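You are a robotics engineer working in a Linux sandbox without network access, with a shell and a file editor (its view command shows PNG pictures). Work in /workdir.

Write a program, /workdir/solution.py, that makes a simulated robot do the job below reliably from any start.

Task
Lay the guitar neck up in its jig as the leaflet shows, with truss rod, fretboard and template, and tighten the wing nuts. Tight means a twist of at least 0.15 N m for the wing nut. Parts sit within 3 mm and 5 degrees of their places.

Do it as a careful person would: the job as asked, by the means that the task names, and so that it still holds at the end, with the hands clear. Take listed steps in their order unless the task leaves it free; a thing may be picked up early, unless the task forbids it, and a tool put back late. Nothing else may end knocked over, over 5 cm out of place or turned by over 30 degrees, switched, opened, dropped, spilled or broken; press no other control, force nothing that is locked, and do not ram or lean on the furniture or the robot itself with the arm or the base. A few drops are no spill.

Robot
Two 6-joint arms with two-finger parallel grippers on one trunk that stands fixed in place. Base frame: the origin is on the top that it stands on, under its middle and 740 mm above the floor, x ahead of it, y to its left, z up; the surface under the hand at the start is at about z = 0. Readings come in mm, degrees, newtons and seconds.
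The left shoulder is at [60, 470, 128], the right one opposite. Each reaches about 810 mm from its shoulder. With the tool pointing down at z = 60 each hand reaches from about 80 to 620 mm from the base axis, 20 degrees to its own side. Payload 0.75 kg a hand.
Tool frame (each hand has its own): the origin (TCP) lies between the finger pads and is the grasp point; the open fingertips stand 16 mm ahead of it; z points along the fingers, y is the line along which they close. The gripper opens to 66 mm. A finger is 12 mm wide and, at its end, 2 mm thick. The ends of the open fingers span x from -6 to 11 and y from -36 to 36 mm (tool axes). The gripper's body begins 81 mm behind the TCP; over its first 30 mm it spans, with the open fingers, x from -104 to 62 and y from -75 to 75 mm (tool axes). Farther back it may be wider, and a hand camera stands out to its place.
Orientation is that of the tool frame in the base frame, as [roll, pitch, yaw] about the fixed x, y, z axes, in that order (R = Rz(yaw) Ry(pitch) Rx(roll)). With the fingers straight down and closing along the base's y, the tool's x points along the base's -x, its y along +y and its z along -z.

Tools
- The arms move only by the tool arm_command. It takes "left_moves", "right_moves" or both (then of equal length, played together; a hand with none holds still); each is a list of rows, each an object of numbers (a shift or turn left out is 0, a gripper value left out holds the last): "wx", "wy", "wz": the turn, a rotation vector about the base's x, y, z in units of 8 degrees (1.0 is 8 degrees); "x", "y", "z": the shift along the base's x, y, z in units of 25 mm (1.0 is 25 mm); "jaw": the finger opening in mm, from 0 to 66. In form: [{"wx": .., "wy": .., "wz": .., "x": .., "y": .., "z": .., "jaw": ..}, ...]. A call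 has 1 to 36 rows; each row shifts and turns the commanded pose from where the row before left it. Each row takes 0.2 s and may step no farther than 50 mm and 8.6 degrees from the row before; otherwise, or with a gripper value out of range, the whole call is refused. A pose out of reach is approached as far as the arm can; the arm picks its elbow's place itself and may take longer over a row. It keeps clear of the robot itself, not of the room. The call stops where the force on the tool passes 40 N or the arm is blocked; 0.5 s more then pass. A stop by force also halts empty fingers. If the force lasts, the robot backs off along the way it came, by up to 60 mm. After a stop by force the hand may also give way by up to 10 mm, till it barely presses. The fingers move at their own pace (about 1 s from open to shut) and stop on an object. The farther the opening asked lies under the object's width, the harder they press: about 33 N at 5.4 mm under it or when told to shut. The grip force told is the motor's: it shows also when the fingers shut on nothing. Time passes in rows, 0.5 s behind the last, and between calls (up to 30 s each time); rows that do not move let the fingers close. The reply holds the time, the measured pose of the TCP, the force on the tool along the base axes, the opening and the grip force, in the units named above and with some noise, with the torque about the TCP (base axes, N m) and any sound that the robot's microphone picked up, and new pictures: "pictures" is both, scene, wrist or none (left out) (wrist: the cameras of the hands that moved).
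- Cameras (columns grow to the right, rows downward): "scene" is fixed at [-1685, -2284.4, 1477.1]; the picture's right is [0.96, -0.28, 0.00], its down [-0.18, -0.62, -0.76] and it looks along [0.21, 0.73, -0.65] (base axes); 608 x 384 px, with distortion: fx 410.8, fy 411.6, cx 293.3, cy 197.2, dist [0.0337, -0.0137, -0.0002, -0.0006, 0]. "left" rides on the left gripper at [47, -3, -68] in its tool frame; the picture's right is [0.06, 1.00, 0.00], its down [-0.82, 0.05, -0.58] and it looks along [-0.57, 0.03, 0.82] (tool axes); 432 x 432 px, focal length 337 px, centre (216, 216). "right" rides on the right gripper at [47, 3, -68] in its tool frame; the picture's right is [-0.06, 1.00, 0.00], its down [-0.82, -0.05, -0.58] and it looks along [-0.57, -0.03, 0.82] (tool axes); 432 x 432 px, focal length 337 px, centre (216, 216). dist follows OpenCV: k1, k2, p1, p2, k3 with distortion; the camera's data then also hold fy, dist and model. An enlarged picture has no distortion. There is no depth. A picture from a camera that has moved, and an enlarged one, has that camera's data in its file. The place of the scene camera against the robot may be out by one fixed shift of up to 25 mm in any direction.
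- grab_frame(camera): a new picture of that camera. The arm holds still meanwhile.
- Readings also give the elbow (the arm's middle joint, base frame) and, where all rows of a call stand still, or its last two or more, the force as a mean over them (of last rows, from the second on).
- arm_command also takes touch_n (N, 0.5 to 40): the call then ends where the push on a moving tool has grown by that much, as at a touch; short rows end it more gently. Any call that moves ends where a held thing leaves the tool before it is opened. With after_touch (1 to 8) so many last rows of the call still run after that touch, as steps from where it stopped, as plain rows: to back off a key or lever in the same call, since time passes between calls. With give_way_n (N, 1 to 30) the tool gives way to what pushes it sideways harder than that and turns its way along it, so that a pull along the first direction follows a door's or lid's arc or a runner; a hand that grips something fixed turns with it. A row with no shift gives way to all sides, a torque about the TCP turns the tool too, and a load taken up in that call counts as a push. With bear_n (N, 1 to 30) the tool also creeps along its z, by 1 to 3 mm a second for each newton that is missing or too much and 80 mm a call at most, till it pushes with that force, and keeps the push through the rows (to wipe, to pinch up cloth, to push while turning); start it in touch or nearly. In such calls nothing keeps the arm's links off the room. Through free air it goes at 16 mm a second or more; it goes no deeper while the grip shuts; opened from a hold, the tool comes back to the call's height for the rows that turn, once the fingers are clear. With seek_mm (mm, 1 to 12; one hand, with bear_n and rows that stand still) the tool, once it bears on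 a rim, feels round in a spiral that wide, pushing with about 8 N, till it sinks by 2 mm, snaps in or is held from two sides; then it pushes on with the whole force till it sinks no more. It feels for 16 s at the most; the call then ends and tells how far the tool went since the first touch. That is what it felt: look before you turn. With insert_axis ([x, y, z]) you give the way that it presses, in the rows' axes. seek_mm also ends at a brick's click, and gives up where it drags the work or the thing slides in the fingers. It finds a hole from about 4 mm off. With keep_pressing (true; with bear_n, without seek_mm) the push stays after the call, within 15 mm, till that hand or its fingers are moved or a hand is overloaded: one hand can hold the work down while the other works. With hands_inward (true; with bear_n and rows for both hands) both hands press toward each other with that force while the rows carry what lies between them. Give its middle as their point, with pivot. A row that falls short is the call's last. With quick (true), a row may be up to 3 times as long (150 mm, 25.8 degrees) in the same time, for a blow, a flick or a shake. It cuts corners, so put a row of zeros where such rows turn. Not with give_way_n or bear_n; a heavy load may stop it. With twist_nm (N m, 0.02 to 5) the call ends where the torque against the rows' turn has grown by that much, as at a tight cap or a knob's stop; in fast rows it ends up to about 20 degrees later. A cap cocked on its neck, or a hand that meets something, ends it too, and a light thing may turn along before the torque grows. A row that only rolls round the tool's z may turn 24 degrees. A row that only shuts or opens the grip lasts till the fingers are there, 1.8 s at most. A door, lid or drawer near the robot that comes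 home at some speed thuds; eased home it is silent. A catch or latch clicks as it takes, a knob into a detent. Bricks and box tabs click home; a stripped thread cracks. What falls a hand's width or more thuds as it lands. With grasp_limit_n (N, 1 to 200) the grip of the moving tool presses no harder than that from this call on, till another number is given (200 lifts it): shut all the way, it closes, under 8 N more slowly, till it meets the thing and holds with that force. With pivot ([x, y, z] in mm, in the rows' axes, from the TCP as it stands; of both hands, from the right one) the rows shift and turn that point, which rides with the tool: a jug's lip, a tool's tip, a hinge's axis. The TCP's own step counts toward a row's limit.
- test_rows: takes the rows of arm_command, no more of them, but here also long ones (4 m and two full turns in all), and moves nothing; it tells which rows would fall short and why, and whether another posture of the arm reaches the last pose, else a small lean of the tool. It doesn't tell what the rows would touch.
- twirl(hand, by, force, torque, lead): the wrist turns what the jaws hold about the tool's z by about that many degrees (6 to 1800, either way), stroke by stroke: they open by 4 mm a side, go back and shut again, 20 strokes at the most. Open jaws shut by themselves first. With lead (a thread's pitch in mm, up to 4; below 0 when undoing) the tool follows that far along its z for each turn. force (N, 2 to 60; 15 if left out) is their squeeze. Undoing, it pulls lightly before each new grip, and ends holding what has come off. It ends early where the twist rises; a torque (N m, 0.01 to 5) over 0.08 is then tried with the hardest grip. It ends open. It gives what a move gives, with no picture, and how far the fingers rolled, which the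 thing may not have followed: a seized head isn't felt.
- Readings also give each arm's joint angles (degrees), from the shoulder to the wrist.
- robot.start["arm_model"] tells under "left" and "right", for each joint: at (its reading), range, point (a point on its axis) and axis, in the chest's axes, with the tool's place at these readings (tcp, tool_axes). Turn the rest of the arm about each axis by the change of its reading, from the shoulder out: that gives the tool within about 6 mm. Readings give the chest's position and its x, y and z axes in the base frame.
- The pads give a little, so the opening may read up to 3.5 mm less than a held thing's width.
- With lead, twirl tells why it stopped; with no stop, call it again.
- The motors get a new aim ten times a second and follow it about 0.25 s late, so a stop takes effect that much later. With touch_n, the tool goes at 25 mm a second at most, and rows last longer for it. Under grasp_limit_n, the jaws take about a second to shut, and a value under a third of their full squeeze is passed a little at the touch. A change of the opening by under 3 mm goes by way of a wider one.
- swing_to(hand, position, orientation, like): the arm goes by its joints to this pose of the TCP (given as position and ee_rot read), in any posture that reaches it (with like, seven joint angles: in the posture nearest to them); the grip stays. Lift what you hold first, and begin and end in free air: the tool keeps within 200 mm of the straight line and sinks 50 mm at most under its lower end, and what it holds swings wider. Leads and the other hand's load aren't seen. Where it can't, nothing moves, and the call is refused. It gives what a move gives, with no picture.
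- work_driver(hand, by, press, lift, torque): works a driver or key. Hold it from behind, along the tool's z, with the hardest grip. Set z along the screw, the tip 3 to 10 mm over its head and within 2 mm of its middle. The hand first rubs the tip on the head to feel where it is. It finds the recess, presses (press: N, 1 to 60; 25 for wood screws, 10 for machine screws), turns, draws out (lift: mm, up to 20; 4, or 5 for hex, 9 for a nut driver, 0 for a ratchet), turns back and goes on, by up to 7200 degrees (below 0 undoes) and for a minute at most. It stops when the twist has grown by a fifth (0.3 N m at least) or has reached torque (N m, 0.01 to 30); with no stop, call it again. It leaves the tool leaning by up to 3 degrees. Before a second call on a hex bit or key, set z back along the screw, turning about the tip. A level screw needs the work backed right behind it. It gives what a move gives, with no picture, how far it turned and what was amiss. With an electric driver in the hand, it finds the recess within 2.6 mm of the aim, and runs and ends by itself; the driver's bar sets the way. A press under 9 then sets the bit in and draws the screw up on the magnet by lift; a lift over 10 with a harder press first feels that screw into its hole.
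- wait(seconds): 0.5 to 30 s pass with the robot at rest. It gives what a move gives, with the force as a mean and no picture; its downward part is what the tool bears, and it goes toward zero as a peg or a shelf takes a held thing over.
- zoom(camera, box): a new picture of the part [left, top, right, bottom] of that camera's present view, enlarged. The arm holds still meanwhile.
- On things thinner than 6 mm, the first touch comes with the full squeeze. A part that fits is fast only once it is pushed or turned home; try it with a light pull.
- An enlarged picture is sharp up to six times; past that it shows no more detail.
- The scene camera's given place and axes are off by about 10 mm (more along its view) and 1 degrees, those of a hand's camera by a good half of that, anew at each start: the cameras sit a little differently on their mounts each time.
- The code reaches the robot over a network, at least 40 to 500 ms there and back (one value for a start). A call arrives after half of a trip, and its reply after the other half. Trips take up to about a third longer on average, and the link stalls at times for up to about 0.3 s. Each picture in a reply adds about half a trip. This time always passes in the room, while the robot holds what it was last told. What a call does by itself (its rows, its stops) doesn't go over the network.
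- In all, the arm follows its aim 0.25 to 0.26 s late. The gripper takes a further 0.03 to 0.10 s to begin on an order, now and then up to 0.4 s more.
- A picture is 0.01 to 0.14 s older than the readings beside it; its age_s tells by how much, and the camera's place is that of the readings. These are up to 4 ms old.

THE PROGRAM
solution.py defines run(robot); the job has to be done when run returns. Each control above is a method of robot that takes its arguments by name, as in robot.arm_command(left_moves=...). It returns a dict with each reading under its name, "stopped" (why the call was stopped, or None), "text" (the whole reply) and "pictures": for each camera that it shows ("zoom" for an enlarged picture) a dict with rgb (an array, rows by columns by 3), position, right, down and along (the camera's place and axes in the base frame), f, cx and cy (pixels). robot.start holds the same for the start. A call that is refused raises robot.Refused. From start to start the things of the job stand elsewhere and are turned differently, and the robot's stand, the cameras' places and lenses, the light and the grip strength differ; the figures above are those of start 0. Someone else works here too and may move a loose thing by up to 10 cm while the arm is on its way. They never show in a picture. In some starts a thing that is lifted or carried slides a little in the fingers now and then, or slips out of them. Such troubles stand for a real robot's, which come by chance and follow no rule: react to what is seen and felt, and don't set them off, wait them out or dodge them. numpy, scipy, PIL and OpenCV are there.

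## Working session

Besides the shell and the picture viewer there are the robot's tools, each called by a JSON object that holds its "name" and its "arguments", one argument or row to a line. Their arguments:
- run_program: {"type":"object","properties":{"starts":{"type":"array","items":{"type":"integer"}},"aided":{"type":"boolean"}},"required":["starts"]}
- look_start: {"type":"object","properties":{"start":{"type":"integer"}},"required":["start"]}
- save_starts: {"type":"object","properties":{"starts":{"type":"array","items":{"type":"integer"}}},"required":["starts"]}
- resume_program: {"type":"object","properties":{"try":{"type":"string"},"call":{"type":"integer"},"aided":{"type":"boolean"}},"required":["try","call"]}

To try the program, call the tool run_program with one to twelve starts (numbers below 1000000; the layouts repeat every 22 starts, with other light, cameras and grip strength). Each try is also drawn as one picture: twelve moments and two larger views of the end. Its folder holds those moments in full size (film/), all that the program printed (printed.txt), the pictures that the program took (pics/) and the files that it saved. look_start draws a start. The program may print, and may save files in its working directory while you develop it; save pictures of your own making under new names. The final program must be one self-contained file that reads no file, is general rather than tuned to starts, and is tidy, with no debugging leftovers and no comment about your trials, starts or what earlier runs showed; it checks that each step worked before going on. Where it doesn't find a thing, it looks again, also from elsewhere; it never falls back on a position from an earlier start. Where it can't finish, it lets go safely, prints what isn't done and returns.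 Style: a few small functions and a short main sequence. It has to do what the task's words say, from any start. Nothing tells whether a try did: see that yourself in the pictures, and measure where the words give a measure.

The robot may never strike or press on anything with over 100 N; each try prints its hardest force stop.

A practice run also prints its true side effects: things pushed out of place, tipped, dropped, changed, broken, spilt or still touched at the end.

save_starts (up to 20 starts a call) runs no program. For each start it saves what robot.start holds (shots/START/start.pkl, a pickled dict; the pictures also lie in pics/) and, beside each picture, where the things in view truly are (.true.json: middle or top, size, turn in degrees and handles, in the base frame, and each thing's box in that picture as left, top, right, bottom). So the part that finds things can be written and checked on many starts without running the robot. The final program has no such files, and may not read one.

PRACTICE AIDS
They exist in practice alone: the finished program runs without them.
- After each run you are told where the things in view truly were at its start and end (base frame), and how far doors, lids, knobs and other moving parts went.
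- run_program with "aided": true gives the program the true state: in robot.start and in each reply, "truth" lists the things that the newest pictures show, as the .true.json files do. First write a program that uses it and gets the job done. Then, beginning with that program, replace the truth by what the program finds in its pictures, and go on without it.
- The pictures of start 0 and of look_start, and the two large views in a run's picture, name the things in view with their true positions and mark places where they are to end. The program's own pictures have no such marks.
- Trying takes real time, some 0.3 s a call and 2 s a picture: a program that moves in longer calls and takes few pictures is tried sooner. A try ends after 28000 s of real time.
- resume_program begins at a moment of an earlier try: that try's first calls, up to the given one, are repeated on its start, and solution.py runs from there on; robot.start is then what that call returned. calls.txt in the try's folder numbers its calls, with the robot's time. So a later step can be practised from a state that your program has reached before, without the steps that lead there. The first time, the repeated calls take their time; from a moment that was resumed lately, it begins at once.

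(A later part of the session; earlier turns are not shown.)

View /workdir/pics/a.png

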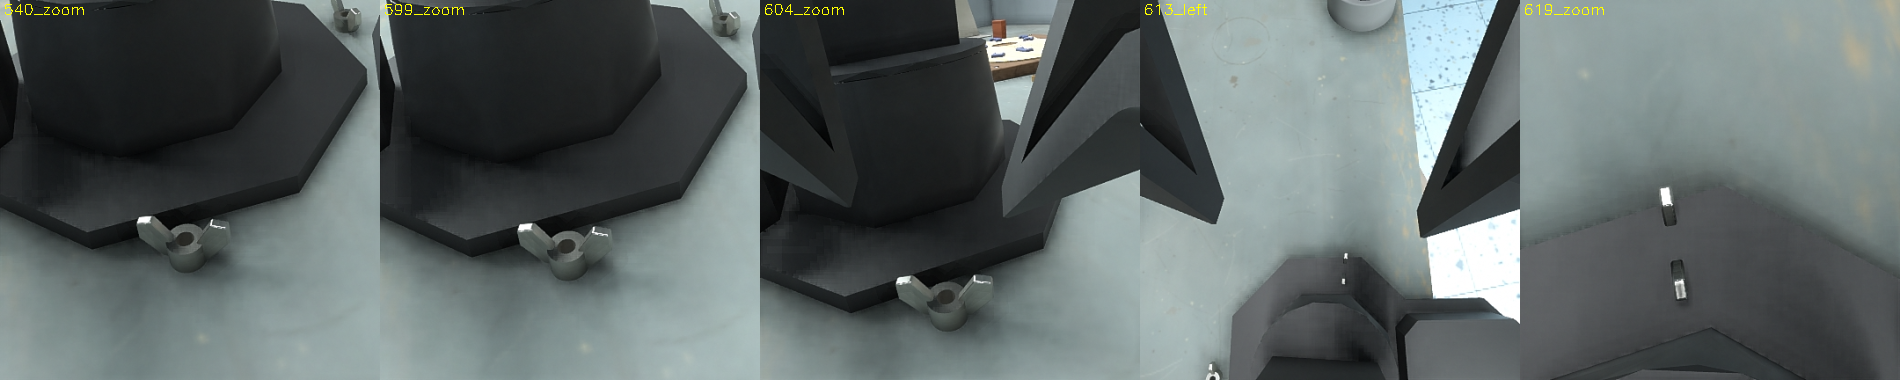

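```bash
cd /workdir && for f in runs/0[23]*_start*/printed.txt; do awk -v f=$(basename $(dirname $f)) '/ plan nut/{p=$0} /TAKEN nut|MISHAP.*take.*start_nut|MISHAP.*take < fe$/{ if (p ~ /, (34|3.5), /) {sub(/.*plan /,"",p); sub(/, .\([0-9.,-]* yaw [0-9.-]* tilt [0-9.]*\).\)$/,"",p); print f, p, $3,$4,$5,$6,$7,$8}}' $f; done | cut -c1-190; for r in runs/03[45]_start*; do grep -h "locate nut" $r/printed.txt | grep -oE "\([-0-9.]+,[-0-9.]+" | tr -d '(' | awk -F, '{r=sqrt(($1-60)^2+($2-470)^2); if (r<150) printf "%d ", r}'; done
```

```text
023_start12 nut 3 (294.4,38.7,0.0 yaw 114.54 tilt 0.00) ('left', 3.5, '(12.0,0.0,26.5 yaw 180.00 tilt 0.00)' TAKEN nut 3   
025_start13 nut 3 (198.5,516.0,0.0 yaw 104.46 tilt 0.00) ('left', 34, '(-0.0,-3.9,26.7 yaw -90.00 tilt 10.00)' TAKEN nut 3   
026_start0 nut 2 (180.5,531.0,0.0 yaw 132.32 tilt 0.00) ('left', 34, '(-0.8,-3.8,26.7 yaw -102.00 tilt 10.00)' TAKEN nut 2   
026_start3 nut 3 (50.0,352.5,0.0 yaw 153.21 tilt 0.00) ('left', 34, '(-1.9,8.9,25.8 yaw 102.00 tilt 30.00)' MISHAP Slipped slips from the fingers
026_start3 nut 3 (50.0,352.5,0.0 yaw 153.21 tilt 0.00) ('left', 34, '(-1.9,8.9,25.8 yaw 102.00 tilt 30.00)' MISHAP Mishap cannot be gripped in
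027_start3 nut 3 (50.0,352.5,0.0 yaw -25.71 tilt 0.00) ('left', 34, '(2.1,-7.4,27.0 yaw -85.00 tilt 30.54)' MISHAP Mishap is hard to get
027_start3 nut 3 (49.1,351.4,0.0 yaw 156.18 tilt 0.00) ('left', 34, '(-0.5,5.5,26.5 yaw 95.00 tilt 20.00)' MISHAP Mishap is hard to get
027_start3 nut 3 (49.4,351.5,0.0 yaw 156.18 tilt 0.00) ('left', 34, '(-0.8,9.4,24.9 yaw 95.00 tilt 40.00)' MISHAP Mishap is hard to get
027_start3 nut 3 (49.4,351.4,0.0 yaw 156.18 tilt 0.00) ('left', 34, '(0.7,7.7,27.0 yaw 95.00 tilt 30.54)' MISHAP Mishap is hard to get
027_start3 nut 3 (49.2,351.3,0.0 yaw -25.71 tilt 0.00) ('left', 34, '(3.3,-5.2,28.6 yaw -85.00 tilt 23.20)' MISHAP Mishap is hard to get
027_start3 nut 3 (49.4,351.2,0.0 yaw 156.18 tilt 0.00) ('left', 34, '(-2.8,5.7,29.0 yaw -90.00 tilt 32.10)' MISHAP Mishap is hard to get
027_start3 nut 3 (49.3,352.0,0.0 yaw -24.68 tilt 0.00) ('left', 34, '(0.5,-5.5,26.5 yaw -85.00 tilt 20.00)' MISHAP Mishap is hard to get
028_start3 nut 3 (49.1,349.0,0.0 yaw 157.21 tilt 0.00) ('left', 3.5, '(-19.9,6.3,25.0 yaw -0.00 tilt 47.44)' TAKEN nut 3   
028_start3 nut 3 (245.4,-21.2,0.0 yaw -0.11 tilt 0.00) ('right', 3.5, '(14.0,-6.3,24.9 yaw 0.00 tilt 28.00)' TAKEN nut 3   
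028_start3 nut 3 (242.5,-20.5,-0.0 yaw 0.35 tilt 0.00) ('right', 3.5, '(-14.0,-6.3,24.9 yaw 180.00 tilt 28.00)' TAKEN nut 3   
028_start3 nut 3 (242.3,-20.8,0.0 yaw -151.07 tilt 0.00) ('right', 3.5, '(12.0,0.0,26.5 yaw 180.00 tilt 0.00)' TAKEN nut 3   
029_start24 nut 1 (194.0,403.5,0.0 yaw 90.54 tilt 0.00) ('left', 34, '(-0.5,-5.5,26.5 yaw -95.00 tilt 20.00)' TAKEN nut 1   
029_start25 nut 3 (50.0,354.0,0.0 yaw -32.68 tilt 0.00) ('left', 3.5, '(20.4,-4.6,25.6 yaw 180.00 tilt 43.96)' TAKEN nut 3   
029_start25 nut 2 (176.0,490.5,0.0 yaw 97.50 tilt 0.00) ('left', 34, '(-0.0,-7.6,25.9 yaw -90.00 tilt 30.00)' TAKEN nut 2   
029_start34 nut 3 (296.0,39.0,0.0 yaw -74.46 tilt 0.00) ('left', 3.5, '(-12.0,-1.4,26.4 yaw 0.00 tilt 6.00)' TAKEN nut 3   
029_start35 nut 0 (200.0,516.0,0.0 yaw -74.46 tilt 0.00) ('left', 34, '(0.0,3.3,26.7 yaw 90.00 tilt 10.00)' TAKEN nut 0   
030_start38 nut 2 (197.0,421.5,0.0 yaw 90.54 tilt 0.00) ('left', 34, '(-0.0,-5.6,26.5 yaw -90.00 tilt 20.00)' TAKEN nut 2   
031_start56 nut 3 (297.5,37.5,0.0 yaw -74.46 tilt 0.00) ('left', 3.5, '(-16.6,-2.8,26.9 yaw -0.00 tilt 23.20)' TAKEN nut 3   
032_start57 nut 0 (200.0,517.5,0.0 yaw 104.46 tilt 0.00) ('left', 34, '(-0.0,-3.3,26.7 yaw -90.00 tilt 10.00)' TAKEN nut 0   
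032_start69 nut 3 (50.0,354.0,0.0 yaw -32.68 tilt 0.00) ('left', 3.5, '(20.4,-4.6,25.6 yaw 180.00 tilt 43.96)' TAKEN nut 3   
032_start69 nut 2 (176.0,489.0,0.0 yaw 97.50 tilt 0.00) ('left', 34, '(-0.0,-7.6,25.9 yaw -90.00 tilt 30.00)' TAKEN nut 2   
034_start78 nut 3 (294.3,38.5,-0.0 yaw -66.46 tilt 0.00) ('left', 3.5, '(-12.0,0.0,26.5 yaw 0.00 tilt 0.00)' TAKEN nut 3   
034_start79 nut 1 (199.8,514.8,-0.0 yaw -74.46 tilt 0.00) ('left', 34, '(0.0,3.3,26.7 yaw 90.00 tilt 10.00)' TAKEN nut 1   
035_start88 nut 2 (180.1,531.3,-0.0 yaw 136.32 tilt 0.00) ('left', 34, '(-0.5,-5.5,26.5 yaw -95.00 tilt 20.00)' TAKEN nut 2   
035_start91 nut 3 (49.4,351.8,0.0 yaw -24.29 tilt 0.00) ('left', 3.5, '(14.1,-6.3,25.5 yaw 180.00 tilt 29.60)' TAKEN nut 3   
035_start91 nut 2 (175.0,489.6,-0.0 yaw 90.54 tilt 0.00) ('left', 34, '(0.7,-7.6,25.9 yaw -85.00 tilt 30.00)' TAKEN nut 2   
145 134 130 139 147 137 144 134 134 116 120 133 144 
```

```bash
cd /workdir; ls; wc -l src/*; cat src/c_vision.py
```

```text
__pycache__
build.sh
dev
e1.py
e2.py
e3.py
e4.py
e5.py
e6.py
e7.py
ed.py
final_candidate_036.py
lk.py
mont.py
ov.py
pics
rep.sh
runs
sh.sh
shots
solution.py
src
src_bak_013
src_bak_014
src_bak_017
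src_bak_018
src_bak_019
src_bak_020
src_bak_023
src_bak_024
src_bak_026
src_bak_027
src_bak_029
src_bak_031
src_bak_032
src_bak_034
src_bak_036
start0
tab.py
  141 src/a_geometry.py
  267 src/b_shapes.py
  265 src/c_vision.py
  187 src/d_world.py
  300 src/e_arm.py
  190 src/f_find.py
  197 src/g_take.py
  267 src/h_place.py
  106 src/i_nuts.py
   60 src/j_main.py
 1980 total
# ---------------------------------------------------------------- matching shapes to pictures

def log_colours(rgb):
    logs = np.log(np.float32(rgb) + 4)
    return np.dstack([logs[..., 0] - logs[..., 1], logs[..., 2] - logs[..., 1], logs.mean(-1)])


def bench_colour(images):
    """The commonest near-grey colour."""
    pixels = np.vstack([log_colours(cv2.blur(rgb, (3, 3))).reshape(-1, 3) for rgb in images])
    pixels = pixels[(pixels[:, 2] > 4.3) & (pixels[:, 2] < 5.45)]
    counts = cv2.GaussianBlur(np.histogram2d(*pixels[:, :2].T, bins=60, range=[[-.3, .3]] * 2)[0], (0, 0), 2)[:38]
    peak = np.array(np.unravel_index(counts.argmax(), counts.shape)) / 100 - .295
    return np.float32(np.median(pixels[abs(pixels[:, :2] - peak).max(1) < .05], 0))


def misfit(seen, colours, shadow=False):
    """Squared distance of pixels from these colours. Where the picture is burnt out the hue counts less; in shadow
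    the brightness does, above all for strong colours."""
    off = seen[..., :3] - COLOUR_MEAN[colours]
    slack = COLOUR_SPREAD[colours] + seen[..., 3:] @ np.float32([[.1, .03, .05], [0, .07, 0]])
    if shadow:
        slack[..., 2] += np.maximum(.2, norm(COLOUR_MEAN[colours, :2], axis=-1)) * (off[..., 2] < 0)
    return ((off / slack) ** 2).sum(-1)


class Picture:
    """A hand camera's picture, with the state of the arm that took it."""

    def __init__(self, data, hand, joints, opening, bench):
        self.hand, self.joints, self.fingers = hand, joints, finger_shape(opening)
        self.f, self.centre, self.size = data['f'], np.array([data['cx'], data['cy']]), len(data['rgb'])
        rgb = cv2.GaussianBlur(np.float32(data['rgb']), (0, 0), .6)
        burnt = np.clip(np.dstack([rgb.max(-1), rgb[..., 2]]) / 10 - 24.2, 0, 1)
        self.colours = np.dstack([log_colours(rgb) - bench, burnt])
        grey = (abs(self.colours[..., :2]).max(-1) < .04) & (abs(self.colours[..., 2]) < .5)
        if grey.mean() > .05:
            self.colours[..., 2] -= .7 * np.median(self.colours[grey, 2])
        self.maps = {}

    def project(self, points):
        return points[..., :2] / np.maximum(points[..., 2:], 1) * self.f + self.centre

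    def slopes(self, points, origin):
        """Pixels by which points move, per twist about origin."""
        shift = np.dstack([np.tile(np.eye(2), (len(points), 1, 1)), -points[:, :2] / points[:, 2:]])
        shift *= self.f / points[:, 2:, None]
        return np.dstack([shift, np.cross((points - origin)[:, None], shift)])

    def classes(self):
        """Per pixel, how much it looks like each material. Steel is told by grey detail, black by a dark dot."""
        likely = np.exp(-misfit(self.colours[..., None, :], slice(None)) / 2) / COLOUR_SPREAD.prod(1)
        likely[..., COLOUR['steel']] /= 10
        shares = likely / (likely.sum(-1, keepdims=True) + .05)
        for alike in ([COLOUR['wood'], COLOUR['pine']], [COLOUR['white'], COLOUR['maple']]):
            shares[..., alike] = shares[..., alike].sum(-1, keepdims=True)
        light = np.ascontiguousarray(self.colours[..., 2])
        detail = light - (cv2.medianBlur(np.uint8(np.clip(light * 50 + 150, 0, 255)), 41) / 50 - 3)
        grey = np.exp(-(norm(cv2.blur(self.colours[..., :2], (5, 5)), axis=-1) / .14) ** 4)
        shares[..., COLOUR['steel']] = grey * np.clip(cv2.blur(abs(detail), (3, 3)) / .15 - .3, 0, 1)
        filled = cv2.morphologyEx(light, cv2.MORPH_CLOSE, cv2.getStructuringElement(cv2.MORPH_ELLIPSE, (17, 17)))
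        shares[..., COLOUR['black']] = np.clip((filled - light) / .5 - .4, 0, 1)
        robot = cv2.morphologyEx(np.uint8(light < -.8), cv2.MORPH_OPEN, np.ones((19, 19), np.uint8))
        return np.float32((shares - .3) * (cv2.dilate(robot, np.ones((9, 9), np.uint8)) == 0)[..., None])

    def likeness(self, pixels, colours, blur=0):
        """How much the pixels look like these colours: from -0.3 to 0.7, and 0 where they cannot be seen."""
        if not self.maps:
            self.maps[0] = np.pad(self.classes(), ((1, 1), (1, 1), (0, 0)))
        if blur not in self.maps:
            self.maps = {0: self.maps[0], blur: cv2.blur(self.maps[0], (blur, blur), borderType=cv2.BORDER_REPLICATE)}
        cells = np.clip(pixels + 1, 0, self.size + 1).astype(int)
        return self.maps[blur][cells[..., 1], cells[..., 0], colours]


def solids_at(shape, T, growth=-.3):
    """A shape's solids, grown by that much, as planes in the frame in which it lies at T."""
    return [planes @ inv(T) - [0, 0, 0, growth] for planes in shape.solids]


def hidden(points, solids):
    """Which points, in the camera's frame, lie behind a solid."""
    ends = points * (1 - 4 / norm(points, axis=1, keepdims=True))
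    behind = np.zeros(len(points), bool)
    for planes in solids:
        rate = ends @ planes[:, :3].T + 1e-9
        cut = -planes[:, 3] / rate
        behind |= np.where(rate < 0, cut, 0).max(1) < np.where(rate > 0, cut, 1).min(1).clip(None, 1)
    return behind


def visible_edges(picture, shape, T, solids):
    """The shape's edge points that show when it lies at T in the camera's frame, some 4 px apart."""
    rows = shape.edges
    point, (outward, tangent, depth) = apply(T, rows[:, :3]), (rows[:, k:k + 3] @ T[:3, :3].T for k in (3, 6, 9))
    kind, colour = rows[:, 13], rows[:, 12].astype(int)
    curved = kind == ROUND
    across = np.cross(tangent[curved], point[curved])
    outward[curved] = across / norm(across, axis=1, keepdims=True) * rows[curved, 9:10]
    point[curved] += outward[curved]
    pixel = picture.project(point)
    normal = (picture.project(point + tangent / 10) - pixel)[:, ::-1] * [1, -1]
    normal *= np.sign(((picture.project(point + outward / 10) - pixel) * normal).sum(1))[:, None]
    normal /= norm(normal, axis=1, keepdims=True) + 1e-9
    flank = ((picture.project(point + depth) - pixel) * normal).sum(1)
    shows = (flank < .7) | curved | (kind == CREASE) & (flank > 3.5)
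    k = np.flatnonzero(shows & (point[:, 2] > 20) & (abs(pixel - picture.size / 2) < picture.size / 2 - 4).all(1))
    cell = np.c_[pixel[k] // 4, (np.arctan2(*normal[k].T) * 2 / np.pi + .3) % 4 // 1] @ [1, 500, 250000]
    k = k[np.unique(cell, return_index=True)[1]]
    k = k[~hidden(point[k], solids + solids_at(shape, T))]
    darker = (kind == CREASE) & (flank > 1) | (kind == HOLE)
    return pixel[k], normal[k], picture.slopes(point[k], T[:3, 3]), colour[k], darker[k]


def find_edges(picture, pixel, normal, colour, darker, reach):
    """Along each normal: how well each step of colour suits the edge, how far out it lies, and whether the part or
    its shadow is too dark there to tell."""
    steps = np.arange(-reach - 3, reach + 3.01, .5)
    grid = pixel[:, None] + normal[:, None] * steps[:, None] - .5
    along = (normal[:, ::-1] * [1, -1])[:, None]
    seen = sum(cv2.remap(picture.colours, *np.float32(grid + along * k).transpose(2, 0, 1), cv2.INTER_LINEAR,
                         borderMode=cv2.BORDER_REPLICATE) for k in (-1, 0, 1)) / 3

    def at(values, shift):
        return values[:, 6 + shift:len(steps) - 6 + shift]

    strange, seen = misfit(seen, colour[:, None], shadow=True), seen[..., :3]
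    rgb = np.exp(seen @ np.float32([[2, -1, -1], [-1, -1, 2], [3, 3, 3]]) / 3)
    slope = norm(at(rgb, 1) - at(rgb, -1), axis=-1)
    before, after = np.roll(slope, 1, 1), np.roll(slope, -1, 1)
    contrast = norm((at(seen, 3) - at(seen, -3)) * [2, 2, 1], axis=-1)
    darker = darker | (colour == COLOUR['white'])
    leaves = np.where(darker[:, None], at(seen, 4)[..., 2] < at(seen, -4)[..., 2] - .08,
                      np.clip((at(strange, 4) - at(strange, -4) - 1) / 3, SHINE[colour, None], 1))
    merit = ((slope >= before) & (slope > after)) * leaves * np.clip(contrast / .3 - .3, 0, 1)
    merit /= 1 + (np.minimum(at(strange, -4), at(strange, -6)) / 12) ** 3
    merit[:, [0, -1]] = 0
    fraction = (before - after) / 4 / np.minimum(before - 2 * slope + after, -1e-6)
    too_dark = (seen[:, :13, 2].mean(1) < -.95) | (seen[:, -10:-7, 2].mean(1) < -.75)
    return merit, steps[6:-6] + np.clip(fraction, -.3, .3), too_dark


def rough_fit(picture, shape, T, prior, solids, blur):
    """The twist, drawn from the prior, that best puts the shape's spots on their colours."""
    points = apply(T, shape.spots[:, :3])
    shows = (points[:, 2] > 30) & ~hidden(points, solids + solids_at(shape, T))
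    shows &= (abs(picture.project(points) - picture.size / 2) < .6 * picture.size).all(1)
    points, colours, weights = points[shows], shape.spots[shows, 3].astype(int), shape.spots[shows, 4]
    pixel, slopes = picture.project(points), picture.slopes(points, T[:3, 3])
    mean, cov, random = np.zeros(6), prior, np.random.default_rng(0)
    for blur in [b for b in (25, 17, 11, 7) if b <= blur] + [5, 5, 5]:
        tries = random.multivariate_normal(mean, cov, 1500, check_valid='ignore')
        score = picture.likeness(pixel + np.tensordot(tries, slopes, (1, 2)), colours, blur) @ weights
        best = tries[np.argsort((tries @ inv(prior) * tries).sum(1) / 4 - score)[:50]]
        mean, cov = best.mean(0), np.cov(best.T) * 1.5
    return mean


def edge_fit(picture, shape, T, prior, solids, twist, reach):
    """Draws a shape from that twist to the edges within reach. Gives how well it ends on them, and what fit gives."""
    twist = np.r_[twist, 0]                     # the seventh unknown is by how many px all edges seem to swell
    stiffness = block_diag(inv(prior), np.hypot(.4, shape.swell * picture.f / T[2, 3]) ** -2)
    for reach in np.geomspace(reach, 3, 2 + int(np.log2(reach / 3))).round():
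        pixel, normal, both_ways, colour, darker = visible_edges(picture, shape, moved(T, twist), solids)
        if len(pixel) < 12:
            return -1, None
        merit, offset, covered = find_edges(picture, pixel, normal, colour, darker, reach)
        slopes, rows = np.c_[np.einsum('ni,nij->nj', normal, both_ways), ~darker], np.arange(len(pixel))
        offset += (slopes[:, :6] @ twist[:6])[:, None]
        for width in np.geomspace(reach / 1.5, reach / 4, 4):
            weight = merit / (1 + ((offset - (slopes @ twist)[:, None]) / width) ** 2) ** 2
            pick = weight.argmax(1)
            matrix, vector = (slopes.T * weight[rows, pick]) @ slopes, slopes.T @ (weight * offset)[rows, pick]
            twist = np.linalg.solve(matrix + stiffness, vector)
    agree = (merit[rows, pick] > .15) & (abs(offset[rows, pick] - slopes @ twist) < 1.5)
    if (agree | ~covered).sum() < 12:
        return -1, None
    floor = 2 * np.einsum('nij,nik->jk', both_ways, both_ways) / len(pixel) + 1e-3 * np.eye(6)
    share = eigvalsh(*(slopes[k, :6].T @ slopes[k, :6] + floor for k in (agree, agree | ~covered)))[0]
    share = min(share, agree.mean() * 2)
    swell = matrix[:6, 6] / (matrix[6, 6] + stiffness[6, 6])
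    worth = agree.mean() + share / 2 - min(twist @ stiffness @ twist / 300, .5)
    return worth, (matrix[:6, :6] - np.outer(swell, matrix[6, :6]), vector[:6] - swell * vector[6], share)


def fit(picture, shape, T, prior, solids):
    """Fits a shape expected at T. Gives the information on its twist (matrix and vector) and the share of the edges
    that agree, taken in the direction where it is least; None if too little of the shape should show."""
    slopes = visible_edges(picture, shape, T, solids)[2]
    if len(slopes) < 12:
        return None
    doubt = np.sqrt(np.percentile((slopes @ prior * slopes).sum(2).max(1), 80))
    starts = [(np.zeros(6), np.clip(2.5 * doubt + 2, 4, 44))]
    if doubt > 6 and len(shape.spots):
        starts = [(np.zeros(6), 12), (rough_fit(picture, shape, T, prior, solids, doubt * 1.5), 12)]
    return max((edge_fit(picture, shape, T, prior, solids, *start) for start in starts), key=lambda end: end[0])[1]


def sweep(picture, shape, T, prior, turns, solids):
    """Tries a small shape in each of these poses against T and at every likely shift across the view. Gives the best
    share of its edges that lie on steps of brightness, with that shift in pixels and that pose."""
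    slopes = picture.slopes(T[None, :3, 3], T[:3, 3])[0]
    doubt = slopes @ prior @ slopes.T + np.eye(2)
    span = int(min(3.5 * np.sqrt(doubt.diagonal().max()), 14 * picture.f / T[2, 3]))
    shifts = np.dstack(np.meshgrid(*[np.arange(-span, span + 1)] * 2))
    light = np.ascontiguousarray(picture.colours[..., 2])
    steps = abs(np.dstack([cv2.Sobel(light, -1, 1, 0), cv2.Sobel(light, -1, 0, 1)]) @ np.float32(circle(0, 0, 1)[:8]).T)
    steps = cv2.blur(np.clip((steps - 2 * np.roll(steps, 4, -1)) / .15 - .3, 0, 1), (3, 3))
    steps, best = np.pad(steps.transpose(2, 0, 1), ((0, 0), (span, span), (span, span))), (0, None, None)
    for turn in turns:
        pixel, normal = visible_edges(picture, shape, T @ turn, solids)[:2]
        directions = np.int32(np.round(np.arctan2(normal[:, 1], normal[:, 0]) * 8 / np.pi)) % 8
        score = -(shifts @ inv(doubt) * shifts).sum(2) / 250
        for (u, v), direction in zip(np.int32(pixel), directions):
            score += steps[direction, v:v + len(score), u:u + len(score)] / max(len(pixel), 50)
        if score.max() > best[0]:
            best = score.max(), shifts.reshape(-1, 2)[score.argmax()], turn
    return best


def mosaic(views, grid, layers):
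    """For each (height, colour), a map of how well it suits the sharpest picture that far over the grid's points."""
    maps, best = {layer: np.zeros(grid.shape[:2], np.float32) for layer in layers}, np.zeros(grid.shape[:2])
    for picture, camera in views:
        for k, (z, colour) in enumerate(layers):
            points = apply(inv(camera), grid + [0, 0, z])
            pixels = picture.project(points)
            if k == 0:
                sharpness = picture.f * (camera[2, 3] - z) / norm(points, axis=-1) ** 3
                better = (sharpness > best) & (points[..., 2] > 30) & (picture.likeness(pixels, 0) != 0)
                best[better] = sharpness[better]
            maps[z, colour][better] = picture.likeness(pixels[better], int(colour), 3)
    return maps


def search(views, shape, rest, floor, area):
    """Where in the area (low x, low y, high x, high y) a shape may lie in that way on a floor, which is a height or
    a function that gives it: a list of (score, pose), best first. A full match scores about 1."""
    spots, weights = apply(rest, shape.spots[:, :3]), shape.spots[:, 4]
    weights = weights / (np.where(weights > 0, .7, -.3) @ weights)
    radius = norm(spots[:, :2], axis=1).max()
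    cell = np.clip(radius / 30, 1.5, 3.5)
    margin = int(radius / cell) + 2
    xs, ys = (np.arange(area[k] - margin * cell, area[k + 2] + margin * cell, cell) for k in (0, 1))
    grid = np.dstack(np.meshgrid(xs, ys, [0], indexing='ij'))
    grid[..., 2] = floor(grid[..., :2]) if callable(floor) else floor
    layers = list(zip(spots[:, 2].round(), shape.spots[:, 3]))
    maps = mosaic(views, grid, sorted(set(layers)))
    rows, columns = len(xs) - 2 * margin, len(ys) - 2 * margin
    best, best_yaw = np.full((rows, columns), -1.), np.zeros((rows, columns))
    for yaw in np.arange(0, 360, min(12, 130 * cell / radius)):
        score = np.zeros((rows, columns), np.float32)
        cells = np.int32(np.round(spots[:, :2] @ rot('z', yaw)[:2, :2].T / cell)) + margin
        for (i, j), layer, weight in zip(cells, layers, weights):
            cv2.scaleAdd(maps[layer][i:i + rows, j:j + columns], weight, score, score)
        best_yaw[score > best] = yaw
        best = np.maximum(best, score)
    found, apart = [], int(22 / cell)
    while len(found) < 10 and best.max() > 0:
        i, j = np.unravel_index(best.argmax(), best.shape)
        found.append((best[i, j], flat(*grid[i + margin, j + margin], best_yaw[i, j]) @ rest))
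        best[max(i - apart, 0):i + apart, max(j - apart, 0):j + apart] = 0
    return found
```

```bash
cd /workdir; cat src/g_take.py; cat src/i_nuts.py
```

```text
# ---------------------------------------------------------------- taking a part

LEAFLET = 210       # the hands keep from going farther than this past the jig, where the leaflet leans
# Where the fingertips go on a part, how far they may slide or be skewed, and the part's width and top there.
Hold = namedtuple('Hold', 'x y height yaw slide skew width opening top')
HOLDS = dict(
    neck=[Hold(26, 0, 3, 0, 0, 0, 51.3, 66, NECK_THICK)], rod=[Hold(0, 0, 4.5, 0, 0, 0, 5.8, 24, 9)],
    board=[Hold(0, 0, .8, 0, 0, 0, 49.5, 66, BOARD_THICK)], template=[Hold(0, 1.5, .8, 4, 0, 0, 54, 66, BOARD_THICK)],
    bar=[Hold(0, 0, 4, 90, 16, 0, 24, 42, BAR_THICK)], pin=[Hold(0, 0, 17, 0, 0, 0, 6, 24, PIN_LENGTH)],
    nut=[Hold(0, 0, 0, 0, 0, 20, 14.2, 28, 18), Hold(0, 0, 10, 90, 0, 5, 34, 44, 18),
         Hold(13, 0, 10, 0, 0, 0, 3.5, 15, 18), Hold(-13, 0, 10, 0, 0, 0, 3.5, 15, 18)])
FALLEN_HOLDS = dict(nut=Hold(0, -2.5, 0, 90, 0, 0, 33, 46, 16), pin=Hold(0, -2.5, 0, 90, 0, 0, 6, 24, 6),
                    rod=Hold(0, 0, 1.5, 0, 20, 0, 9, 20, 12), bar=Hold(0, 0, 13, 90, 16, 0, 16, 32, 24))
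Plan = namedtuple('Plan', 'arm hold grip leaning target')


def has_fallen(world, part):
    return tilt_of(rest_of(part, world[part])) > 0


def grips(world, part, upright):
    """Ways to hold a part: cost, the hold, the tool's pose against the part, and that pose leaning to reach farther.
    A rod that lies on its side on its rests may be held by its edges, so that it can be rolled upright."""
    kind, rest = kind_of(part), rest_of(part, world[part])
    holds, spins, tilts, leans, rolls = HOLDS[kind], (0, 180), range(-30, 31, 10), [0], [0]
    if has_fallen(world, part):
        holds, tilts = [] if upright else [FALLEN_HOLDS[kind]], tilts if RADIUS[kind] else range(-45, 46, 5)
        if kind == 'rod' and abs(footing(part, world[part])[2, 3] - REST_TOP) < 6:
            rolls = (0, -35, 35)
    elif upright:
        holds, tilts = holds[:1], [0]
    elif kind == 'pin':
        spins = range(0, 360, 30)
    elif kind == 'nut':
        tilts = range(-40, 41, 10)
    if kind == 'bar' or holds is HOLDS['nut']:
        leans = (0, -6, 6, -12, 12)
    for rank, hold in enumerate(holds):
        slides, skews = np.unique(np.linspace(-hold.slide, hold.slide, 5)), {-hold.skew, 0, hold.skew}
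        steep = (-20, 20, -28, 28) * (hold in HOLDS['nut'][2:])
        for slide, skew, spin, tilt, lean, roll in product(slides, skews, spins, tilts, (*leans, *steep), rolls):
            place = flat(hold.x, hold.y, hold.height + abs(tilt) / 18, hold.yaw) @ flat(slide, 0, 0, spin + skew)
            place = place @ pose([0, 0, 3], rot('x', roll))
            tool, leaning = (place @ pose([0, 0, 0], rot('xy', [angle, tilt])) @ DOWN @ flat(-1, 0, 3 - FINGER_TIP)
                             for angle in (0, lean))
            cost = 8 * min(rank, 2) + abs(slide) / 10 + abs(skew) / 5 + abs(tilt) / 5 + abs(lean) / 1.5
            yield cost, hold, inv(rest) @ tool, inv(rest) @ raised(leaning, abs(lean) / 5 * (hold.height < 10))


def crowding(way, tool, others, picking=True):
    """How near the open gripper comes to the edges of other parts; infinite if it cannot get there. When it picks,
    none of them may lie between the fingers either."""
    points = apply(inv(tool), others[others[:, 2] > apply(tool, [0, 0, FINGER_TIP])[2] + 1])
    gripper = finger_shape(way.hold.opening)
    gripper.solid(BODY[:, :2], -111, -81)
    if picking:
        gripper.solid(rectangle(2, 0, 9, way.hold.opening), 0, FINGER_TIP)
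    gap = min((points @ planes[:, :3].T + planes[:, 3]).max(1).min(initial=5) for planes in gripper.solids)
    arm, opening = way.arm, way.hold.opening
    return 3 * (5 - gap) if gap > 1.5 and arm.reaches(tool, opening) and arm.clears_base(tool, opening) else np.inf


def picks(world, arms, part, upright):
    """The ways to pick a part up, with their costs, cheapest first. Ways that have failed cost more."""
    ways, source, leaflet = [], world[part], world['jig'][0, 3] + LEAFLET
    for arm, (cost, hold, grip, leaning) in product(arms, grips(world, part, upright)):
        tool = source @ leaning
        cost += max(arm.strain(raised(tool, height), hold.opening) for height in (0, 45))
        cost += max(0, (apply(tool, BODY) @ [1, 0, -.36]).max() - leaflet) / 15
        cost += 10 * sum((abs(twist_to(tool, miss)) < spread(10, 8)).all() for miss in world.misses)
        ways.append((cost, Plan(arm, hold, grip, leaning, None)))
    return sorted(ways, key=lambda option: option[0])


def plan(world, arms, part, targets, upright=False):
    """The easiest way for one arm to bring a part to one of the targets, or None."""
    best, least, others = None, np.inf, world.edges(part)
    for cost, way in picks(world, arms, part, upright):
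        if cost >= least:
            break
        cost += crowding(way, world[part] @ way.leaning, others)
        for target in targets if cost < least else []:
            tool = target @ way.grip
            total = cost + way.arm.strain(raised(tool, 12 if upright else 30), wound=upright)
            total += 70 * (1 - target[2, 2] ** 2)
            if total < least and (total := total + crowding(way, tool, others, False)) < least:
                best, least = way._replace(target=target), total
    for arm in arms:
        if arm.opening < 60:
            arm.set_jaw(66)
    return best


def container(world, part):
    return 'block' if world.parent[part] == 'block' else part


def is_there(world, arm, part, shift, turn):
    """Looks whether a part lies about where it should, and learns just where."""
    part = container(world, part)
    return arm.inspect(part, spread([shift, shift, .1], [.05, .05, turn]), zoom=70 * (RADIUS[kind_of(part)] == 0))


def make_sure(world, way, part, shift, turn):
    """Looks for a part that is about to be picked. If it does not show, the next try had better come another way."""
    if not is_there(world, way.arm, part, shift, turn):
        world.misses.append(world[part] @ way.leaning)
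        raise Mishap('is not where it was')


def let_go(world, arm):
    """Opens the fingers and draws the hand up and away, a finger that lies under the part first back."""
    if arm.load:
        world.attach(arm.load, None)
    arm.set_jaw(max(arm.hold.opening if arm.hold else 66, min(round(arm.opening), 66)))
    if abs(arm.tool[2, 1]) > .3:
        arm.shift(arm.tool @ flat(0, 0, -25), step=12)
    arm.lift(45)
    arm.shift(arm.overhead(arm.tool), jaw=66)


def close_in(world, way, part):
    """Brings the open fingers down round a part. Where they go right down to the bench, its touch tells their height,
    and a look whether the part lies between them."""
    arm, hold = way.arm, way.hold
    for _ in range(3):
        tool, floor = world[part] @ way.leaning, footing(part, world[part])[2, 3]
        expect(np.degrees(norm(twist_to(tool, arm.tool)[3:])) < 30, 'does not lie as it seemed to')
        if not arm.settle(raised(tool, hold.top - hold.height + 5), .8, min(RADIUS[kind_of(part)], 60)):
            return False
        if hold.height:
            arm.lower(arm.tool[2, 3] - tool[2, 3] - .4)
            return True
        touches = arm.bear_down(arm.tool[2, 3] - tool[2, 3])
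        gap = apply(arm.tool, gripper_corners(arm.opening))[:, 2].min() - floor
        if touches and gap < 6 and floor < 3:
            world.assume(arm.hand, None, raised(arm.tool, -gap - floor), spread([99, 99, .3], 99))
        if arm.give > 2.5 or arm.push > 15:
            arm.lower(1.5 * (arm.push < 15) - arm.give)
        if is_there(world, arm, part, 1, 1) and gap < 6 and abs((inv(arm.tool) @ world[part] @ way.leaning)[0, 3]) < 2:
            return True
        arm.lift(hold.top + 5)
    return False


def off_the_bases(world, arms, part):
    """The shift that takes a part out from under the arms' shoulders."""
    outline = apply(world[part], SHAPES[kind_of(part)].edges[:, :3])[:, :2]
    nearest = min((point - arm.shoulder[:2] for arm in arms for point in outline), key=norm)
    return flat(*nearest * max(0, 128 / norm(nearest) - 1), 0)


def take(world, arms, way, part):
    """Grips a part and lifts it a little."""
    arm, kind = way.arm, kind_of(part)
    if way.hold.opening < 66:
        arm.set_jaw(way.hold.opening)
    arm.shift(raised(world[part] @ way.leaning, 40), jaw=way.hold.opening)
    make_sure(world, way, part, 1.5, 1)
    world.misses.append(world[part] @ way.leaning)
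    if way.hold in HOLDS['pin'] and world[part][2, 3] < 3:
        on_bench = way._replace(hold=way.hold._replace(height=0), leaning=raised(way.leaning, -way.hold.height))
        if close_in(world, on_bench, part):
            arm.lift(PIN_LENGTH + 10)
    expect(close_in(world, way, part), 'is hard to get at')
    aside, home = off_the_bases(world, arms, part), world[part]
    world.attach(part, arm.hand)
    with suppress(Slipped):
        arm.set_jaw(0)
    if not arm.holds:
        world.attach(part, 'block' if part in PINS and part not in world.homes else None)
        raise Mishap('cannot be gripped')
    world.misses.pop()
    world.homes.setdefault(part, []).append(aside @ home)
    shift, turn = dict(template=(1, 8), nut=(.4, 8)).get(kind, (.4, .4))
    world.loosen(part, spread([2 if kind == 'template' else .5, 4, .5], [8, 1.5, 4]))
    world.assume(part, arm.hand, inv(way.grip), spread([99, shift, 99], [.8, 99, turn]))
    if aside[:2, 3].any():
        arm.shift(raised(aside @ arm.tool, 12), step=12)
    arm.lift(45)


def fetch(world, arms, part, targets, upright=False):
    """Picks a part up so that it can be brought to one of the targets. Gives the plan, or None if there is none."""
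    for _ in range(4):
        way, planned = plan(world, arms, part, targets, upright), world[part]
        if way is None:
            return None
        clear_the_way(arms, way.arm)
        way.arm.hold, tool = way.hold, planned @ way.leaning
        way.arm.travel(way.arm.overhead(tool @ flat(0, 0, (CLEAR - tool[2, 3]) / tool[2, 2])))
        make_sure(world, way, part, 3, 2)
        has_room = crowding(way, world[part] @ way.leaning, world.edges(part)) < np.inf
        if has_room and (abs(twist_to(world[part], planned)) < spread(12, 12)).all():
            break
    take(world, arms, way, part)
    return way
# ---------------------------------------------------------------- screwing the nuts down

CLAMP_HEIGHT = JIG_TOP + NECK_THICK + BOARD_THICK
NUT_DOWN, THREAD_TOP, PITCH = CLAMP_HEIGHT + BAR_THICK, STUD_TOP - 6.5, 1
STROKE_END = 155            # the wrist's roll at which each stroke ends
SNUG, TIGHT = .2, .3        # N m


def rolled(arm, aim, roll):
    return np.r_[aim[:5], roll * arm.clockwise]


def nut_grip(world, nut):
    """The tool's pose on the hub of a nut that sits on its stud, with the fingertips well clear of the bar."""
    height = world.value[nut][2, 3]
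    return raised(world[nut], max(2.5, NUT_DOWN + 5 - height)) @ DOWN @ flat(0, 0, -FINGER_TIP)


def turn_nut(world, arm, nut, torque, step=24):
    """Shuts the fingers and turns the nut clockwise, pressing it on while it is high. Tells whether the twist rose."""
    start, press = arm.roll, 3 * (world.value[nut][2, 3] > THREAD_TOP - 1.5)
    end = rolled(arm, arm.nudged(press), STROKE_END)
    aims = np.linspace(arm.aim, end, 2 + int((STROKE_END - start) / step))
    if press:
        aims[1:, :5] = end[:5]
    arm.send(aims[:36], jaw=0, quick=True, twist_nm=torque)
    angle = (arm.roll - start) * arm.holds
    world.value[nut] = world.value[nut] @ flat(0, 0, -angle / 360 * PITCH, -angle)
    return 'torque' in (arm.stopped or '')


def wind_back(world, arm, nut):
    """Opens the fingers, turns the wrist back clear of the wings and comes down round the hub again."""
    if arm.adrift:
        arm.set_jaw(54)
        arm.lift(20)
    q = arm.joints_for(nut_grip(world, nut), arm.aim)
    q = rolled(arm, q, (q[5] * arm.clockwise + 160) % 180 - 160)
    arm.send([arm.aim, rolled(arm, q - RUN_UP, arm.roll), q - RUN_UP], jaw=54, quick=True)
    tool = nut_grip(world, nut)
    arm.settle(min((tool, tool @ flat(0, 0, 0, 180)), key=lambda T: abs(yaw_of(inv(arm.tool) @ T))), 1.5, tries=3)


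def sits_on_stud(world, arm, nut):
    """Looks how high a nut sits on its stud and how it is turned, if need be from higher up and from other sides."""
    if arm.opening < 50:
        arm.set_jaw(54)
    for look, roll in enumerate(arm.roll - np.copysign([0, 60, 120], arm.roll)):
        if look:
            over = arm.joints_for(raised(nut_grip(world, nut), 30), arm.aim)
            arm.glide([rolled(arm, over, arm.roll), rolled(arm, over, roll)], step=12)
        if arm.inspect(nut, spread([.1, .1, 2], [.05, .05, 1]), zoom=50):
            return True
    return False


def screw_down(world, arm, nut, gap):
    """Turns a nut stroke by stroke till it should be gap over the bar. Tells whether the twist rose before that."""
    for _ in range(30):
        if world.value[nut][2, 3] <= NUT_DOWN + gap:
            break
        wind_back(world, arm, nut)
        if turn_nut(world, arm, nut, SNUG):
            return True
        if not arm.holds:
            break
    return False


def start_nut(world, arms, nut, seat):
    """Puts a nut on its stud and runs it down till it nearly touches the bar, by the count of its turns unless a look
    belies that. Gives the arm that did it."""
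    way, seat = pick_for(world, arms, nut, seat)
    lower_into(world, arms, way, nut, seat)
    arm, yaw = way.arm, yaw_of(inv(world['jig'] @ seat.pose) @ world[nut])
    world.put(nut, seat.pose @ flat(0, 0, 0, yaw), spread([.2, .2, .5], [.3, .3, 2]), 'jig')
    if arm.holds:
        turn_nut(world, arm, nut, SNUG)
    else:
        expect(sits_on_stud(world, arm, nut), 'slips from the fingers')
    for _ in range(5):
        screw_down(world, arm, nut, 1.5)
        counted, gripped = world.value[nut][2, 3], arm.holds
        expect(sits_on_stud(world, arm, nut), 'falls off its stud')
        if abs(world.value[nut][2, 3] - counted) < 3:
            world.value[nut][2, 3] = counted
        if gripped and world.value[nut][2, 3] < NUT_DOWN + 2:
            break
    expect(gripped, 'is not on its stud')
    let_go(world, arm)
    return arm


def tighten(world, arms, arm, nut):
    """Tightens a nut. Tells whether it lies on the bar and a slow turn from a fresh grip has met the twist."""
    clear_the_way(arms, arm)
    arm.hold, tight = HOLDS['nut'][0], False
    arm.travel(min((raised(nut_grip(world, nut), 30) @ flat(0, 0, 0, spin) for spin in (0, 180)), key=arm.strain))
    for _ in range(5):
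        if sits_on_stud(world, arm, nut) and screw_down(world, arm, nut, -3) and sits_on_stud(world, arm, nut):
            wind_back(world, arm, nut)
            resists = turn_nut(world, arm, nut, TIGHT, step=2) and arm.holds
            if tight := resists and sits_on_stud(world, arm, nut) and world.value[nut][2, 3] < NUT_DOWN + 3:
                break
    let_go(world, arm)
    return tight
```

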